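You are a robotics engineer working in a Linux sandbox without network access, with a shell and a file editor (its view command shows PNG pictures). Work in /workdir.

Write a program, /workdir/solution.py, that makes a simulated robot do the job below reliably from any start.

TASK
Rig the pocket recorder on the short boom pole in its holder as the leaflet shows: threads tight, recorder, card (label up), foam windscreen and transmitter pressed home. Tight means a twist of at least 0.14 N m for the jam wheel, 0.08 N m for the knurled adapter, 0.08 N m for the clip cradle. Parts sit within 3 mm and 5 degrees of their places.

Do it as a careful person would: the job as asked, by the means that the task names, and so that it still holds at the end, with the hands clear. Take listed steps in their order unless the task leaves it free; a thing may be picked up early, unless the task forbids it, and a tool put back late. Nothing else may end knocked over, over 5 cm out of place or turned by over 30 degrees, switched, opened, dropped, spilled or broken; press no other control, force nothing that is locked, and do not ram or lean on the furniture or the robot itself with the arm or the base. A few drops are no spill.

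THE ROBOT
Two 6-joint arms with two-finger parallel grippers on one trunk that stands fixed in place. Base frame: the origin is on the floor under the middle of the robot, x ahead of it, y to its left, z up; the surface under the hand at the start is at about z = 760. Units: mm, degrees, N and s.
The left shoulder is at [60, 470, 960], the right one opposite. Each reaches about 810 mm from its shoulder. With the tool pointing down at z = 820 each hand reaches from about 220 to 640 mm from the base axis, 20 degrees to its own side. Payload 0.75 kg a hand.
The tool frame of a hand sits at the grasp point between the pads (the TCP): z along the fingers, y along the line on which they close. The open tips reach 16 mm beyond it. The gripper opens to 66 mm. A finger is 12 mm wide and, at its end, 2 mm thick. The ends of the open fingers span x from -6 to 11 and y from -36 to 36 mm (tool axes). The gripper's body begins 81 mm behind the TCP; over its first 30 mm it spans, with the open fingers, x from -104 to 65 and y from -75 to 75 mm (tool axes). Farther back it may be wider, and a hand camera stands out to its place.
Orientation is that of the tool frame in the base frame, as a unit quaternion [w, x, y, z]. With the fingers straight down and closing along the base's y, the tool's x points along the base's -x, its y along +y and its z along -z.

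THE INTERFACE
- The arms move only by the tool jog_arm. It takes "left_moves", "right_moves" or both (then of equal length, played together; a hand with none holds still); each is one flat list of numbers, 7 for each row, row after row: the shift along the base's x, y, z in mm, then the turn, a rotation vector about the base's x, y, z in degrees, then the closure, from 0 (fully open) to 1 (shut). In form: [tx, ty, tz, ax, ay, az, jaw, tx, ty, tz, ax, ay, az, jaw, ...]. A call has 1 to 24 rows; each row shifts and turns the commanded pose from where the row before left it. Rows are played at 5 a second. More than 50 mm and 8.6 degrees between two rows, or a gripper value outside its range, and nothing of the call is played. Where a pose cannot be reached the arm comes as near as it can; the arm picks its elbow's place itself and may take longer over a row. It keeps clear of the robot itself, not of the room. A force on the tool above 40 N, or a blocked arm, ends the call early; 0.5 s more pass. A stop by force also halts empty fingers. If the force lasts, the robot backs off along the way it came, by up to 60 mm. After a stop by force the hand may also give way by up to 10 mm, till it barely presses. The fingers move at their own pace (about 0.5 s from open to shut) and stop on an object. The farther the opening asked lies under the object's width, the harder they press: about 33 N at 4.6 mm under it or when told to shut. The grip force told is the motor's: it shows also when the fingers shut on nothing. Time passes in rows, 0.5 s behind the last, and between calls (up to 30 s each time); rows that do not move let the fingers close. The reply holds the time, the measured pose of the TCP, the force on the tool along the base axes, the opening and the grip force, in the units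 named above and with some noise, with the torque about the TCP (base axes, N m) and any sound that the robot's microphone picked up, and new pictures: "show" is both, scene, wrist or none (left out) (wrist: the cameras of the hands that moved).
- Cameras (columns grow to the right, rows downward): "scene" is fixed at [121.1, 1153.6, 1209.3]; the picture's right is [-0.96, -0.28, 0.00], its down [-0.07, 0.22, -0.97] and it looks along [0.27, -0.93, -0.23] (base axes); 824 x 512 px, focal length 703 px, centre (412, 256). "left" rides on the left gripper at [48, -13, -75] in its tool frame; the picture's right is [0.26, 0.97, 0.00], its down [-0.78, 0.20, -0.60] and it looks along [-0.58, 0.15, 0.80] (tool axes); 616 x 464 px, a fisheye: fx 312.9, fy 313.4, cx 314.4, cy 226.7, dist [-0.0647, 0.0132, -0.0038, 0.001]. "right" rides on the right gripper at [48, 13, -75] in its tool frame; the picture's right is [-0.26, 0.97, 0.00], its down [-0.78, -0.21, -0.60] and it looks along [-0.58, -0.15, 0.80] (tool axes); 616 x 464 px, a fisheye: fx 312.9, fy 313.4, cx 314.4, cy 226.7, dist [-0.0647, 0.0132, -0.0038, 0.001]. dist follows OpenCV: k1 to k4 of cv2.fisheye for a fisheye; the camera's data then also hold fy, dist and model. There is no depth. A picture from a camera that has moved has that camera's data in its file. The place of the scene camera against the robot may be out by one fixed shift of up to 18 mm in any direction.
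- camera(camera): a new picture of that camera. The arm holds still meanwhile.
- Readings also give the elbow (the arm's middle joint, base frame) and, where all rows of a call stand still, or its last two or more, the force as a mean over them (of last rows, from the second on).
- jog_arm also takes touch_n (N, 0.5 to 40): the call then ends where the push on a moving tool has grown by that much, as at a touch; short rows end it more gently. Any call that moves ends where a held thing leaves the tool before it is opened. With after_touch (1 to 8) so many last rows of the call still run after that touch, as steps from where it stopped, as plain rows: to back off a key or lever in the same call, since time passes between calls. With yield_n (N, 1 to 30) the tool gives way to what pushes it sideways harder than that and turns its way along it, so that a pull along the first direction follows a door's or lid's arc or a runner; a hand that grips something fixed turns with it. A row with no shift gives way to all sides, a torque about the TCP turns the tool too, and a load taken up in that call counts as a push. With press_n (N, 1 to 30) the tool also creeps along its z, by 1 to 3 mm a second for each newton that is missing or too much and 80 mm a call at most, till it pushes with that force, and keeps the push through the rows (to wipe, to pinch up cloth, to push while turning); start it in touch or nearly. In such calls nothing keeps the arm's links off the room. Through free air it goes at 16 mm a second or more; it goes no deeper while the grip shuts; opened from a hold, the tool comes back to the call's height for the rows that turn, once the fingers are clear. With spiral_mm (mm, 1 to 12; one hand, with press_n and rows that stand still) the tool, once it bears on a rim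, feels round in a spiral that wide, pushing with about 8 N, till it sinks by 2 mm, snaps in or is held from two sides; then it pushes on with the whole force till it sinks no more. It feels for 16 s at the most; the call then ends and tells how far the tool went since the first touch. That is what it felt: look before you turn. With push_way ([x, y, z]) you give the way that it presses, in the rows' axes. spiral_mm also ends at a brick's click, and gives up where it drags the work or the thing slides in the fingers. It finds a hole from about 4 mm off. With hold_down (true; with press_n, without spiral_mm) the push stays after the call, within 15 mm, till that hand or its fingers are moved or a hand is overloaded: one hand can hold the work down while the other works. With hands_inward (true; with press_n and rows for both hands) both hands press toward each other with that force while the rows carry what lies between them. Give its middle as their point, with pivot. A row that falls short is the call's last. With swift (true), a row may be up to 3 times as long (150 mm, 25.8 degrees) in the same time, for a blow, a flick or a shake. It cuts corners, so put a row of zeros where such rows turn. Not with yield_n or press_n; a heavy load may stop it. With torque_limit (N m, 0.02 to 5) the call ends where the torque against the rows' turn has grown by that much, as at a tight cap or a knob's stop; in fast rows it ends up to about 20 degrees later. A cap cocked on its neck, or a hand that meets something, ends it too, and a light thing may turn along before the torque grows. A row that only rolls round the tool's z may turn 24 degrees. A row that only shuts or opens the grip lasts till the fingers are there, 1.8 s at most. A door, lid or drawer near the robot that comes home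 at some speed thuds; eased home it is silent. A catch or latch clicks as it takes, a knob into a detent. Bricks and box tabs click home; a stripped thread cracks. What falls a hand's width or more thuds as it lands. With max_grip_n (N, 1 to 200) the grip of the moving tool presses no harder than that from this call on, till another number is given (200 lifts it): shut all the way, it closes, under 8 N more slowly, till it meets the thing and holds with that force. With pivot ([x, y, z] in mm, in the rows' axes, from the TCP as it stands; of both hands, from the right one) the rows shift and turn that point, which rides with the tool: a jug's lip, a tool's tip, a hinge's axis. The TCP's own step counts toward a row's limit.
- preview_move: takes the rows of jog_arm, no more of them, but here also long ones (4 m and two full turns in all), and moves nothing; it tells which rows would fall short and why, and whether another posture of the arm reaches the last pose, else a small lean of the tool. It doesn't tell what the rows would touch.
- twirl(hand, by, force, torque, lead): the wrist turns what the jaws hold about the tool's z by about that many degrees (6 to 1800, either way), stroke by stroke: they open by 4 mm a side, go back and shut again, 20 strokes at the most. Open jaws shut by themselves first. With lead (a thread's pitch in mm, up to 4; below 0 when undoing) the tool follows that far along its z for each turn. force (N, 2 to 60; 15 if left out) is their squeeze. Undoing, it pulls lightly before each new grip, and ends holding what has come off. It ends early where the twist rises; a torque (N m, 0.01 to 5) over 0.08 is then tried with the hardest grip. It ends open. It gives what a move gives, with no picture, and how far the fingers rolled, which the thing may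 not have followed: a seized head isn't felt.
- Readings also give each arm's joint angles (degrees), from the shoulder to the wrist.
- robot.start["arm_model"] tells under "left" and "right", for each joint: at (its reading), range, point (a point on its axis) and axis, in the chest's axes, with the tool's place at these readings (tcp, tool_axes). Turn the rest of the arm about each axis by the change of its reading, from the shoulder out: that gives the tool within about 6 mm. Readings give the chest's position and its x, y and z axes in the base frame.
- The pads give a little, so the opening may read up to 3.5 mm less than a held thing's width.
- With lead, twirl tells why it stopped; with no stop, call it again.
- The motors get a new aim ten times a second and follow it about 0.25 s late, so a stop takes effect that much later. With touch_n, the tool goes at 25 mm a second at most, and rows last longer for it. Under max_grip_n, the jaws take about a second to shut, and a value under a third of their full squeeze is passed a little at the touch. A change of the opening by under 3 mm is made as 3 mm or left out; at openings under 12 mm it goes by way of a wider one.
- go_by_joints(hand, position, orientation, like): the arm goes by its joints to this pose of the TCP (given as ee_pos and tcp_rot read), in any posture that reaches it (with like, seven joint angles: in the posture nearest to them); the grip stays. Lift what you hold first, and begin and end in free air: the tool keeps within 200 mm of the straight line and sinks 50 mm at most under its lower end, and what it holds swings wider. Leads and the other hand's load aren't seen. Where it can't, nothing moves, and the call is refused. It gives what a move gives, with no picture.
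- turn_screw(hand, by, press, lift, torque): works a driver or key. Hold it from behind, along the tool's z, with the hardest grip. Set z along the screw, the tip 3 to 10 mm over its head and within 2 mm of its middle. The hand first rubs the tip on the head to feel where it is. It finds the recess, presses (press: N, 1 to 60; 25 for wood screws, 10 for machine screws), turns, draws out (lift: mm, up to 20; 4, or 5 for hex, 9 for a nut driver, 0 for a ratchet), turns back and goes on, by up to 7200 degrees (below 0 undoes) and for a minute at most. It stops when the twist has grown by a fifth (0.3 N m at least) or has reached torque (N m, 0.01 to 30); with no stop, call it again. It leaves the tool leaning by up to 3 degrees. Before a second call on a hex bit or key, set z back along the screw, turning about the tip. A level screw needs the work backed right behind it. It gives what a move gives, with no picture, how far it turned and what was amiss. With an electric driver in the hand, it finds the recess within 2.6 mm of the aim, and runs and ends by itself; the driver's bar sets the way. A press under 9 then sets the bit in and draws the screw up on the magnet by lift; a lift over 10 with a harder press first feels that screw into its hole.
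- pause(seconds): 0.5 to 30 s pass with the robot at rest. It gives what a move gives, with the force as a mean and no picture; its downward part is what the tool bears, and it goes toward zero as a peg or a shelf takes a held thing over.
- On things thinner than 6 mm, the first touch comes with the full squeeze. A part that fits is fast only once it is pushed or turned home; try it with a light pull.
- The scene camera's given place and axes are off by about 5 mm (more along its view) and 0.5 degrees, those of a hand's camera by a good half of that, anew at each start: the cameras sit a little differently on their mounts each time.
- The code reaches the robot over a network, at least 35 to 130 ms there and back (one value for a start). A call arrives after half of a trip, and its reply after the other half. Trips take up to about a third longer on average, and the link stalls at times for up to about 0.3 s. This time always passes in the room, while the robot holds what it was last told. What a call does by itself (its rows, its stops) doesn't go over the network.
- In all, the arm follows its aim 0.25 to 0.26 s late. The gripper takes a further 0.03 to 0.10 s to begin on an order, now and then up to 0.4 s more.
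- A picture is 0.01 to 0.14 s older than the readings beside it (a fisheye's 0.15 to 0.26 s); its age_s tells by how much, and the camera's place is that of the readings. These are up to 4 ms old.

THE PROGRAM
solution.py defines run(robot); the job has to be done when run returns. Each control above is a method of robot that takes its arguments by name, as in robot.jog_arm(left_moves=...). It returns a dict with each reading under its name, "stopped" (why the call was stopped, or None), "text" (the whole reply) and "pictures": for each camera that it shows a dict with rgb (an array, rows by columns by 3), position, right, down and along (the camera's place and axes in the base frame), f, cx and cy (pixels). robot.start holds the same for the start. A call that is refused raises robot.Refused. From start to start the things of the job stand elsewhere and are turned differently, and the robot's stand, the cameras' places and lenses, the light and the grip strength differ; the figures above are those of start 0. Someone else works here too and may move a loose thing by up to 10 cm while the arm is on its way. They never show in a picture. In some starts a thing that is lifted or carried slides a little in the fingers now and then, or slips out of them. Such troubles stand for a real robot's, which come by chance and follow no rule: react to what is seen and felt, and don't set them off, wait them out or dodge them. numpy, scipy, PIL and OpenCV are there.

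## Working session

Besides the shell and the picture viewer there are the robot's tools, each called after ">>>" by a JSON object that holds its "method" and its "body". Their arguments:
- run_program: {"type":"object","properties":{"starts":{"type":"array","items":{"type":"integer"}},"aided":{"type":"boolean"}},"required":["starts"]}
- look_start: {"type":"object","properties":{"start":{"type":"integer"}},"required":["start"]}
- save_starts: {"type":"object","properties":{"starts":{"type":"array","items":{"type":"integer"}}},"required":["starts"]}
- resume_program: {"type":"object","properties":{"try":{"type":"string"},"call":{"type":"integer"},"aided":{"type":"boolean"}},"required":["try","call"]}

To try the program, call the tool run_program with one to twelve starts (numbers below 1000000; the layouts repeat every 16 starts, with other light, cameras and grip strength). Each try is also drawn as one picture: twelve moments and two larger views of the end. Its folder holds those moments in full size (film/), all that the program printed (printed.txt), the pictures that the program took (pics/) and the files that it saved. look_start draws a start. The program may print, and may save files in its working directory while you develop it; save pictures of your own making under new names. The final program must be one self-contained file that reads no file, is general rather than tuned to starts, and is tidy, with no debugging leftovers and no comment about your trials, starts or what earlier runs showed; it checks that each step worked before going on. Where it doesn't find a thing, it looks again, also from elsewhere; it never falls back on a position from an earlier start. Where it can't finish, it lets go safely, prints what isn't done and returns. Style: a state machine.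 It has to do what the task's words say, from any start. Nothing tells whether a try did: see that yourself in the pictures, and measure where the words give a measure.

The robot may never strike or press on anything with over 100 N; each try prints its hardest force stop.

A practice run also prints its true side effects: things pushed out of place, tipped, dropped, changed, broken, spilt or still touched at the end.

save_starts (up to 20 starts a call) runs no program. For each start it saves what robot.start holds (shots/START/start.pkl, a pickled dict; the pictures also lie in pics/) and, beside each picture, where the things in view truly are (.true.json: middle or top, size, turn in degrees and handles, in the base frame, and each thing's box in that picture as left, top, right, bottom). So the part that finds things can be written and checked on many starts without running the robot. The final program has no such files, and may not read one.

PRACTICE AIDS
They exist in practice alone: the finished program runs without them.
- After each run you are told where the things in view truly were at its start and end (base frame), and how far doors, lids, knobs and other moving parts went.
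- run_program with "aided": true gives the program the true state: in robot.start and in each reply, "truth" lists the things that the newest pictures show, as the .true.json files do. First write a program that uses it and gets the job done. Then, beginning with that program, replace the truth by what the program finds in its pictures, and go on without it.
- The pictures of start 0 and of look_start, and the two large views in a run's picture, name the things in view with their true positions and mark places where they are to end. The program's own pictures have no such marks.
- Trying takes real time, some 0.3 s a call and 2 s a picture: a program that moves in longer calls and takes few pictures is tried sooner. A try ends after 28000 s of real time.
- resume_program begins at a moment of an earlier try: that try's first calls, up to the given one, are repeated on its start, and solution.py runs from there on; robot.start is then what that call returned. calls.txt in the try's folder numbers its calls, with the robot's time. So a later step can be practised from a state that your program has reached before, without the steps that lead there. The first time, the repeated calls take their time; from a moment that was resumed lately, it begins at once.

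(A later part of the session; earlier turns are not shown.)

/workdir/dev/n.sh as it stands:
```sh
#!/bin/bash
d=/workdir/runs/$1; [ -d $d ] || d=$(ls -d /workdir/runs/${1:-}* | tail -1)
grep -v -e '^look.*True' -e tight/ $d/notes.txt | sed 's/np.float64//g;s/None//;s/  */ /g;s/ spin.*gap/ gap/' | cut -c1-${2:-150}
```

```bash
cd /workdir/dev; cat ../src/85_pressing.py; ./n.sh 052_start49 170 | tail -80
```

```text
# ----------------------------------------------------------------------------------------------------------------------
# The push fits
# ----------------------------------------------------------------------------------------------------------------------
class Port:
    """Where a part sits on its host, how far it goes in along its -z, the push that starts it, and the hardest push
    that the host stands without being held."""

    def __init__(self, host, home, depth, touch, force):
        self.host, self.home, self.depth, self.touch, self.force = host, home, depth, touch, force


PORTS = {"recorder": Port("cradle", pose((0.0, 9.8, CRADLE_FLOOR + 1.2)), 17.8, 2.0, 28.0),
         "card": Port("recorder", pose(SLOT - 23.5 * EX, np.column_stack([EY, EZ, EX])), 23.5, 1.5, 10.0),
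         "foam": Port("recorder", pose((0.0, 56.0, 15.0), np.column_stack([-EX, EZ, EY])), 25.0, 2.5, 11.0),
         "transmitter": Port("recorder", pose(JACK + (0.0, 13.8, 0.8), np.column_stack([EX, EZ, -EY])), 13.8, 3.0, 5.0)}
# What is tried each time that a part stands at the rim of its port: a share of the starting push, and circles to rub in.
FEELING = ((0.0, ()), (0.3, ()), (1.0, ()), (1.0, (1.2,)), (1.0, (1.2, 2.4)), (1.4, (1.2,)), (1.4, ()))
FINGER_ENDS = corners((-0.8, 8.8), (-1.8, 1.8), (14.8,))


class Rigger(Screwer):
    def __init__(self, robot):
        super().__init__(robot)
        self.fitted, self.snapped, self.pressed, self.pops = set(), set(), set(), 0

    def heard(self, sound):
        return sum(hand.sounds.count(sound) for hand in self.hands.values())

    def home(self, name):
        return self.parts[PORTS[name].host] @ PORTS[name].home

    def aimed(self, hand, out, offset=(0.0, 0.0)):
        """The tool frame that holds the load so far out of its home."""
        return self.home(hand.load) @ pose((*offset, out)) @ inverse(hand.seat)

    def standing(self, name, frame):
        """How far a part stands out of its home, and how far beside the way there."""
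        place = (inverse(self.home(name)) @ frame)[:3, 3]
        return place[2], norm(place[:2])

    def guided(self, hand):
        """A narrow port decides where the load runs; steering against that would only jam it."""
        return (inverse(self.home(hand.load)) @ hand.part)[:2, 3] * (0.7 if hand.load in ("card", "transmitter") else 0.0)

    def sight(self, hand, carried=False):
        """Look at the load, and in the same picture at the recorder if that is where the load goes."""
        picture, name = self.inspect(hand, carried), hand.load
        if PORTS[name].host == "recorder":
            seen = picture.tool @ inverse(hand.tool)
            covers = self.covers("recorder", "holder", "stud") + [(SHAPES[name], picture.tool @ hand.seat)]
            fit = Fit([picture], SHAPES["recorder"], seen @ self.parts["recorder"], loose(1.2, 0.2), (8, 6, 4, 3, 2, 2),
                      covers)
            note('sight', step_to(seen @ self.parts["recorder"], fit.frame), round(fit.quality, 2), round(fit.seen, 2))
            if fit.quality > 0.4 and fit.seen > 0.08:
                self.parts["recorder"] = inverse(seen) @ fit.frame

    def feel_in(self, hand, offset, doubt):
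        """Move the load on toward its port, and feel round for the mouth where it meets the rim. True once it is in."""
        name, port, point, way = hand.load, PORTS[hand.load], hand.seat[:3, 3], -self.home(hand.load)[:3, 2]
        stands, out = 0, self.standing(name, hand.part)[0]
        while stands < len(FEELING):
            share, circles = FEELING[stands]
            force = share * port.touch * (out < port.depth + doubt)
            if out > port.depth - 2.0:
                hand.plunge(self.aimed(hand, min(out - 1.0, port.depth - 0.5), offset), point, way, circles, force)
            else:
                hand.push(self.aimed(hand, 0.0, self.guided(hand)), point, way, force, min(port.depth - out, 3.5))
            rel(self, hand, 'enter %g %g' % (force, len(circles)))
            before, (out, beside) = out, self.standing(name, hand.part)
            stands += before - out < 0.6
            if out < port.depth - 4.0:
                self.inspect(hand)
                out, beside = self.standing(name, hand.part)
                if out < port.depth - 3.0:
                    return beside < 4.0
                stands += 1
        return False

    def enter(self, hand):
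        """Bring the load into the mouth of its port."""
        depth, way = PORTS[hand.load].depth, -self.home(hand.load)[:3, 2]
        self.travel(hand, hand.calibration.joints(self.aimed(hand, depth + 22.0)))
        self.sight(hand, carried=True)
        for attempt in range(4):
            offset = self.random.normal(0.0, 0.4 * attempt, 2)
            hand.slide(self.aimed(hand, depth + 12.0), 4.0)
            self.sight(hand)
            hand.settle(self.aimed(hand, depth + 7.0), hand.seat[:3, 3], way, across=0.6, tries=4)
            self.sight(hand)
            hand.settle(self.aimed(hand, depth + 3.5, offset), hand.seat[:3, 3], way, across=0.4, tries=4)
            rel(self, hand, 'near')
            if self.feel_in(hand, offset, 3.0 + 1.5 * attempt):
                return
            hand.relax()
            hand.slide(shifted(hand.tool, (self.standing(hand.load, hand.part)[0] - depth - 12.0) * way), 4.0, free=False)
        raise Trouble("the %s did not go into its place" % hand.load)

    def insert(self, name):
        """Fetch a part and start it in its port."""
        if name not in self.fitted:
            self.snapped.discard(name)
            way = [self.home(name) @ pose(out * EZ) for out in (PORTS[name].depth + 22.0, PORTS[name].depth, 0.0)]
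            self.enter(self.fetch(name, np.array([way]), (PORTS[name].host, "cradle"))[0])

    def line_up(self, hand):
        """Lower the recorder to the cradle's floor so that it misses the lip at the tail."""
        for _ in range(4):
            hand.settle(self.aimed(hand, 5.0), hand.seat[:3, 3], across=0.6)
            for _ in range(2):
                hand.plunge(self.aimed(hand, 1.0), hand.seat[:3, 3], -EZ)
                rel(self, hand, 'lined')
            if abs((inverse(self.home("recorder")) @ hand.part)[1, 3]) < 1.0:
                break

    def press(self, hand):
        """Push the load on, harder where it stands, till it snaps, leaves its way or stands the hardest push."""
        name, port, way = hand.load, PORTS[hand.load], -self.home(hand.load)[:3, 2]
        force, snaps, offset = 0.5 * port.touch, self.heard("snap"), self.guided(hand)
        out, beside = self.standing(name, hand.part)
        while force <= port.force and out > -4.0 and beside < 5.0 and self.heard("snap") == snaps:
            hand.push(self.aimed(hand, 0.0, offset), hand.seat[:3, 3], way, force, np.clip(out, 1.0, 3.0))
            rel(self, hand, 'press %g' % force)
            before, (out, beside) = out, self.standing(name, hand.part)
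            force += max(1.0, port.force / 10.0) * (before - out < 0.7)

    def touch(self, hand, name, way):
        """Set the shut finger tips on the outer end of a fitted part. Gives their place and the point that touches."""
        azimuth, lean, spin = corners(np.arange(0, 360, 15), np.arange(30, 91, 10), np.arange(0, 360, 45)).T
        turns = tool_turns(azimuth, lean, spin)
        turns = turns[turns[:, :, 2] @ way > 0.55]
        leads = np.exp(way @ turns @ FINGER_ENDS.T)
        tips = leads @ FINGER_ENDS / leads.sum(axis=1, keepdims=True)

        def tools():
            end = apply(self.parts[name], solid_points(name)[:, 2].max() * EZ)
            return pose(end - (turns @ tips[..., None])[..., 0], turns)

        steps = np.stack([shifted(tools(), -back * way) for back in (30.0, -5.0)], axis=1)
        ease = self.ease(hand, steps, 0.0, self.boxes(name)) + 1.5 * turns[:, :, 2] @ way
        best = ease.argmax()
        if not np.isfinite(ease[best]):
            raise Trouble("the %s hand does not reach the %s" % (hand.side, name))
        note('touch', hand.side, turns[best][:, 2], turns[best][:, 0], ease[best])
        self.out.add(hand.side)
        self.go(hand, hand.calibration.joints(steps[best, 0]), 0.0)
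        self.refit(name, [hand.look()], 1.5, 2.0)
        goal, tip = tools()[best], tips[best]
        hand.slide(shifted(goal, -8.0 * way), 5.0)
        hand.settle(shifted(goal, -4.0 * way), tip, way, across=1.0, angle=3.0)
        for _ in range(2):
            hand.plunge(goal, tip, way, force=1.0)
            note('touched', hand.miss(goal, tip), hand.force)
        return goal, tip

    def press_between(self):
        """Push the transmitter with the left finger tips while the right ones hold the rig against that at its nose."""
        left, right, way = self.hands["left"], self.hands["right"], -self.home("transmitter")[:3, 2]
        snaps = self.heard("snap")
        nose, tail = self.touch(right, "foam", -way), self.touch(left, "transmitter", way)
        hardest, force = min(24.0, left.strongest(tail[1], way), right.strongest(nose[1], way) + 4.0), 2.0
        while force < hardest and self.heard("snap") == snaps and not (left.stopped or right.stopped):
            force = min(force + 2.5, hardest)
            right.push(*nose, -way, force - 4.0, 1.0)
            left.push(*tail, way, force, 1.0)
            note('between', CALLS[0], round(force, 1), right.miss(*nose)[:3], right.force, left.miss(*tail)[:3], left.force)
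            if max(norm(right.miss(*nose)[:3]), norm(left.miss(*tail)[:3])) > 14.0:
                break
        for force in np.arange(force - 7.0, 0.0, -5.0):
            for hand, contact, sense in ((left, tail, 1.0), (right, nose, -1.0)):
                hand.push(*contact, sense * way, force, 0.0)
        left.relax()
        right.relax()
        left.slide(shifted(left.tool, -30.0 * way))
        right.slide(shifted(right.tool, 30.0 * way))

    def measure_recorder(self):
        """Look at the recorder in its cradle and at the stud below it, and take the cradle's turn from it."""
        frame, pictures = self.parts["recorder"], []
        for _ in range(2):
            pictures = self.views(apply(frame, middle_of("recorder")), 160.0, 2, pictures, elevation=50.0,
                                  without=("cradle", *PORTS))
            covers = [(SHAPES[name], frame @ PORTS[name].home) for name in self.fitted - {"recorder"}]
            fit = self.fit_near(pictures, SHAPES["recorder"], frame, loose((2.0, 2.0, 3.0), (1.5, 1.5, 4.0)), covers)
            if fit.quality > 0.25:
                for name in self.fitted - {"recorder"}:
                    self.parts[name] = fit.frame @ inverse(frame) @ self.parts[name]
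                self.parts["recorder"] = fit.frame
                self.parts["cradle"] = self.on_stud(THREADS["cradle"].home, yaw_of(fit.frame))
                stack = self.fit_stack(pictures, ("wheel", "adapter"), self.covers("holder", "stud", "wheel", "adapter"))
                if stack.quality > 0.3:
                    self.move_stud(stack.frame[:3, 3])
                note('recorder', step_to(self.home("recorder"), fit.frame), round(yaw_of(fit.frame), 1), round(fit.quality, 2), 'stack', stack.frame[:2, 3], round(stack.quality, 2))
                return
        self.fitted.discard("recorder")
        raise Lost("the recorder was not seen in the cradle")

    def measure_fit(self, name):
        """Look at a part in its port, and tell how far it is from its home."""
        self.measure_recorder()
        if name == "recorder":
            out, beside = self.standing(name, self.parts[name])
            return max(out, 0.4 * beside)
        frame, pictures = self.home(name) @ pose(max(0.0, self.standing(name, self.parts[name])[0]) * EZ), []
        for _ in range(2):
            pictures = self.views(apply(frame, 28.0 * EZ if name == "card" else middle_of(name)), 150.0, 2, pictures,
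                                  elevation=50.0, without=("cradle", "recorder", name))
            fit = max((Fit(pictures, SHAPES[name], frame @ pose(out * EZ), loose((1.5, 1.5, 3.0), 1.5),
                           (14, 10, 7, 5, 3, 2, 2), [(SHAPES["recorder"], self.parts["recorder"])])
                       for out in (0.0, -5.0, 5.0, 10.0)), key=lambda fit: fit.quality)
            note('fit', name, step_to(self.home(name), fit.frame), round(fit.quality, 2))
            if fit.quality > 0.25:
                self.parts[name] = fit.frame
                return self.standing(name, fit.frame)[0]
        self.fitted.discard(name)
        raise Lost("the %s was not seen in its place" % name)

    def is_home(self, name, pressed_twice):
        """A part is home if it has snapped and looks so; without the snap only after two pushes, and if it is very near."""
        return self.measure_fit(name) < (2.5 if name in self.snapped else 1.2 if pressed_twice else -np.inf)

    def press_home(self, name):
        """Press a started part home, taking hold of it anew if need be, and see that it is there."""
        if name in self.pressed:
            return
        (hand, grip), snaps, again = self.holds[name], self.heard("snap"), name in self.fitted
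        if hand.load or not self.is_home(name, False):
            if not hand.load and name != "transmitter":
                self.fitted.discard(name)
                self.take(hand, name, grip, WIDTHS[name])
            if hand.load:
                if name == "recorder":
                    self.line_up(hand)
                self.press(hand)
                self.release(hand)
            self.fitted.add(name)
            if name == "transmitter" and self.heard("snap") == snaps:
                self.press_between()
            if self.heard("snap") > snaps:
                self.snapped.add(name)
            if not self.is_home(name, again):
                raise Trouble("the %s is not home" % name)
        self.pressed.add(name)
        if name == "recorder":
            self.pops = self.heard("pop")

    def keep_tight(self, always):
        """A push on one part may have undone the recorder's clip or the cradle's thread: see to that."""
        out, beside = self.standing("recorder", self.parts["recorder"])
        if self.heard("pop") > self.pops or out > 2.5 or beside > 5.0:
            self.pressed.discard("recorder")
            self.snapped.discard("recorder")
            raise Lost("the recorder has come loose")
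        if always or self.cradle_to_turn() > 2.0:
            self.crank(("cradle", *self.fitted))
            self.measure_recorder()
            if self.cradle_to_turn() > 4.0:
                raise Trouble("the cradle is not at its stop")
enter 2.5 0 1127 [-1.6 0.4 22.3 1.5 -0.1 1.3] F [-1.8 -2.1 -0.8] 57.1
enter 2.5 0 1128 [-1.4 0.4 17.9 -0. 0.2 -0.1] F [-5.6 -6.1 -2.6] 57.1
inspect foam [ 0.1 0.4 0.1 0.6 -0.1 -0.1] 0.77 0.76 57.1 TRUTH [-0.5 -0.7 1.1] tilt 91/93
 TRUE foam windscreen [492.0, -204.0, 918.0] -178.0 93
CHECKPOINT 1131 press the foam home t=1716
press 1.25 1132 [-1. 0.8 13.4 0.3 0.2 -0.1] F [-4.1 -5.2 -0.3] 57.1
press 1.25 1133 [-1. 0.8 10.4 0.2 0. -0. ] F [-5.9 -5.5 -2.5] 57.1
press 1.25 1134 [-1. 0.8 7.4 0.2 0. -0. ] F [-5.2 -5.2 -1.5] 57.1
press 1.25 1135 [-0.9 0.9 4.3 0.2 0. -0. ] F [-5.9 -4.6 -1. ] 57.1
press 1.25 1136 [-0.6 0.5 1.5 0.1 0. 0. ] F [-6.7 -5.9 -1. ] 57.1
press 1.25 1137 [-0.5 0.5 1.3 0.1 0. -0.1] F [-6.2 -5.9 0.3] 57.1
press 2.35 1138 [-0.8 0.5 0.4 -0.2 -0. 0. ] F [-6.8 -7.7 -0.8] 57.1
press 2.35 1139 [-0.5 0.6 0.2 -0.2 -0. 0.1] F [-4.3 -5.8 0.4] 57.1
press 3.45 1140 [-0.4 0.6 0.1 -0.2 -0. 0.1] F [-6.5 -7.6 -0.7] 57.1
 call 1141 jog_arm ['heard: snap']
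press 4.55 1141 [-0.4 0.3 -0.8 -0.2 0. -0.2] F [-7.4 -9.8 -1.8] 57.1
recorder [-0.7 -1.2 0.3 -0.1 0.1 0. ] -178.5 0.64 stack [76.1 2.2] 0.46
fit foam [-0. 0.5 0.1 0.1 -0.1 -1. ] 0.55
 TRUE clip cradle [490.0, -95.0, 902.0] -178.0 0
 TRUE foam windscreen [492.0, -186.0, 918.0] -179.0 90
CHECKPOINT 1157 set in the transmitter t=1751
find transmitter 239 (array([ -61.7, -160.4, 8. ]), array([0., 1., 0.]), 0.75, 'TRUTH [-1.6 -1.4 0.1] tilt 89/90')
plug [[6.5, 2.0], [0.5, 0.2]]
plan transmitter right grip [ 0. -0.9 0.5] [0. 0.5 0.9] 20.0 direct 
refit transmitter [ 0.7 -0.2 0.1 -0.1 -0.6 -0.3] 0.6 1.0 TRUTH [-1.7 -1.8 -0.1] tilt 89/90
take transmitter [-0.4 0.5 0.2 0.2 -0.2 0.1] [0.6 0. 1.3]
inspect transmitter [-0.5 -0.5 0.2 -1. 0.6 0.3] 0.82 0.66 18.9 TRUTH [-1. -1.9 -0.5] tilt 88/90
inspect transmitter [-0. 1. -0.2 1.2 0. 0.2] 0.61 0.66 18.9 TRUTH [ 0.1 -0.2 1.1] tilt 90/91
sight [-0.4 -0.5 1.1 -0.1 -0. 0.1] 0.71 0.33
inspect transmitter [ 0.2 -0.5 -0. -1.2 -0.5 -0.5] 0.66 0.65 18.9 TRUTH [ 0. -0.6 0.9] tilt 89/91
sight [-0.1 0.9 -0.7 0. 0. -0. ] 0.77 0.3
inspect transmitter [ 0.1 -0.3 0.1 -0.6 -0.2 -0.2] 0.68 0.66 18.9 TRUTH [ 0.6 -0. 1.3] tilt 90/93
sight [ 0. -0.1 0. -0. -0. -0. ] 0.86 0.41
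near 1190 [-1.4 3. 18.4 1.1 -0.3 -1.3] F [1. 1.5 0.3] 18.9
enter 0 0 1191 [ 0.6 0.9 13.6 3. -0.1 -1.1] F [ 0.3 2. -2.7] 18.9
enter 0 0 1192 [ 0.4 0.9 13.7 3.1 -0.1 -1.2] F [4.6 5.8 0.7] 18.9
enter 0.9 0 1193 [-0.5 -1.1 12.6 3.5 -0.4 -1.5] F [7.8 8.1 1.7] 18.9
enter 0.9 0 1194 [-1.1 -0.4 13.6 2.9 -0.7 -1.4] F [ 1.7 1.1 -0.7] 18.9
enter 3 0 1195 [-0.1 -0. 12.7 2.6 -0.5 -0.7] F [-3.4 0.6 -2.1] 18.9
enter 3 0 1196 [-0.2 0. 12.8 2.5 -0.4 -0.7] F [ 2.1 4.3 -0.1] 18.9
enter 3 1 1197 [-0.2 -0.5 12.1 2.4 -0.5 -0.4] F [ 0.3 4.4 -2.8] 18.9
enter 3 1 1198 [-0.6 -0.5 11.5 2.2 -0.5 -0.3] F [ 1.8 4.6 -1.6] 18.9
enter 3 2 1199 [-0.4 -0.8 9.8 -0.1 -0.3 -0.1] F [ 8.7 12.1 0. ] 18.9
enter 3 2 1200 [-0.4 -0.8 6.1 -0.3 -0.3 0.1] F [ 9.9 12.1 0.6] 18.9
inspect transmitter [-0.1 0.5 -0.2 -0.3 -0.1 0. ] 0.77 0.53 18.9 TRUTH [-0. -0.7 1.1] tilt 89/91
 TRUE plug-in transmitter [489.0, -32.0, 922.0] -179.0 91
CHECKPOINT 1203 press the transmitter home t=1818
press 1.5 1204 [ 0.2 -0.2 5.3 -0.6 0.2 -0.3] F [ 3.9 7.8 -2.9] 18.9
press 2.5 1205 [ 0.4 -0.2 5. -0.5 0.3 -0.3] F [-3.8 1.2 -6.1] 18.9
press 3.5 1206 [ 0.5 -0.1 4.8 -0.4 0.1 -0.2] F [-3.4 3.5 -5.8] 18.9
press 4.5 1207 [ 0.4 -0.3 4.4 -0.3 0.2 -0.1] F [-4.6 2.8 -6. ] 18.9
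touch right [0. 1. 0.] [ 0. 0. -1.] 4.699473553552286
look 160 call 1214 right False [ 0.3 0.2 -0.1 0.1 -0. -0. ]
refit foam [-0.6 -0.3 -0.3 1. -0.9 1. ] 0.46 0.86 TRUTH [-1. 0.9 0.2] tilt 91/90
touched [ 0.6 1.6 0.4 0.8 0. -0.3] [ 0.1 -3.1 -2.3]
touched [ 0.7 1.7 0.3 0.9 -0.1 -0.4] [ 0.2 -1.1 -2.2]
touch left [-0. -1. 0.] [-0. -0. -1.] 4.699473553552286
look 161 call 1222 left False [-0. -0.3 0.1 -0. 0. 0.1]
refit transmitter [ 0.1 -0.1 -0.2 2. 0.2 0. ] 0.87 1.0 TRUTH [-0.3 -0.8 1. ] tilt 91/91
touched [ 0.7 -5.2 1.5 -1.9 -0.2 0.5] [-2.4 2.1 -0.6]
touched [-0. -4.7 0.3 -1.6 -0.4 0.3] [ 2.6 -0.2 -1.4]
between 1230 4.5 [-0.6 1.5 -1.4] [-0.5 -2.3 0.7] [ 0.4 -4.1 -0.8] [2. 3.4 2.6]
between 1232 7.0 [-0.5 1.6 -0.9] [ 1.6 -5.3 1.9] [ 0.6 -3.5 -0.5] [-7.1 12. 2. ]
between 1234 9.5 [-0.6 1.2 -1.4] [-4.8 -8. -1.7] [-1. -2.8 -0.8] [-6.3 14.5 2.8]
between 1236 12.0 [-0.4 1.1 -1.1] [ 4.3 -9.5 -1.7] [-2. -2.6 -1.3] [-0.6 14.5 -0.3]
 call 1237 jog_arm ['heard: snap']
between 1238 14.5 [-0.8 0.8 -1.4] [ 3.2 -12.5 -0.7] [ 2.5 1.3 -0.9] [-1.1 16.6 1.1]
recorder [-0.4 -1.3 0.4 0. -0.1 0. ] -178.2 0.64 stack [76.4 1.9] 0.58
fit transmitter [-0.5 -0.2 -0.1 -0.2 1. 0.5] 0.73
 TRUE clip cradle [490.0, -95.0, 902.0] -178.0 0
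 TRUE plug-in transmitter [488.0, -38.0, 922.0] -178.0 90
CHECKPOINT 1261 leave the rig tight t=1912
crank right lean 20 left 42.43627158551325
crank 1268 30 12.6 2.0 3.7 -1.9 [-4.1 -6.3 -0.8]
crank 1269 17 6.8 2.0 3.9 -1.6 [-7.9 -8.3 -0.3]
crank 1270 10 1.4 2.0 3.6 -1.5 [-15.7 -17.3 5.4]
crank 1271 9 0.4 4.5 3.5 -1.4 [-8.2 -8.6 7.1]
crank 1272 8 -0.0 7.0 3.5 -1.4 [-15.2 -14.4 2.6]
crank 1273 8 0.1 9.5 3.6 -1.5 [-16.3 -14.7 1.7]
recorder [-1.1 -0.9 0.1 -0.4 0.2 0. ] 179.9 0.6 stack [76.2 2.6] 0.5
```

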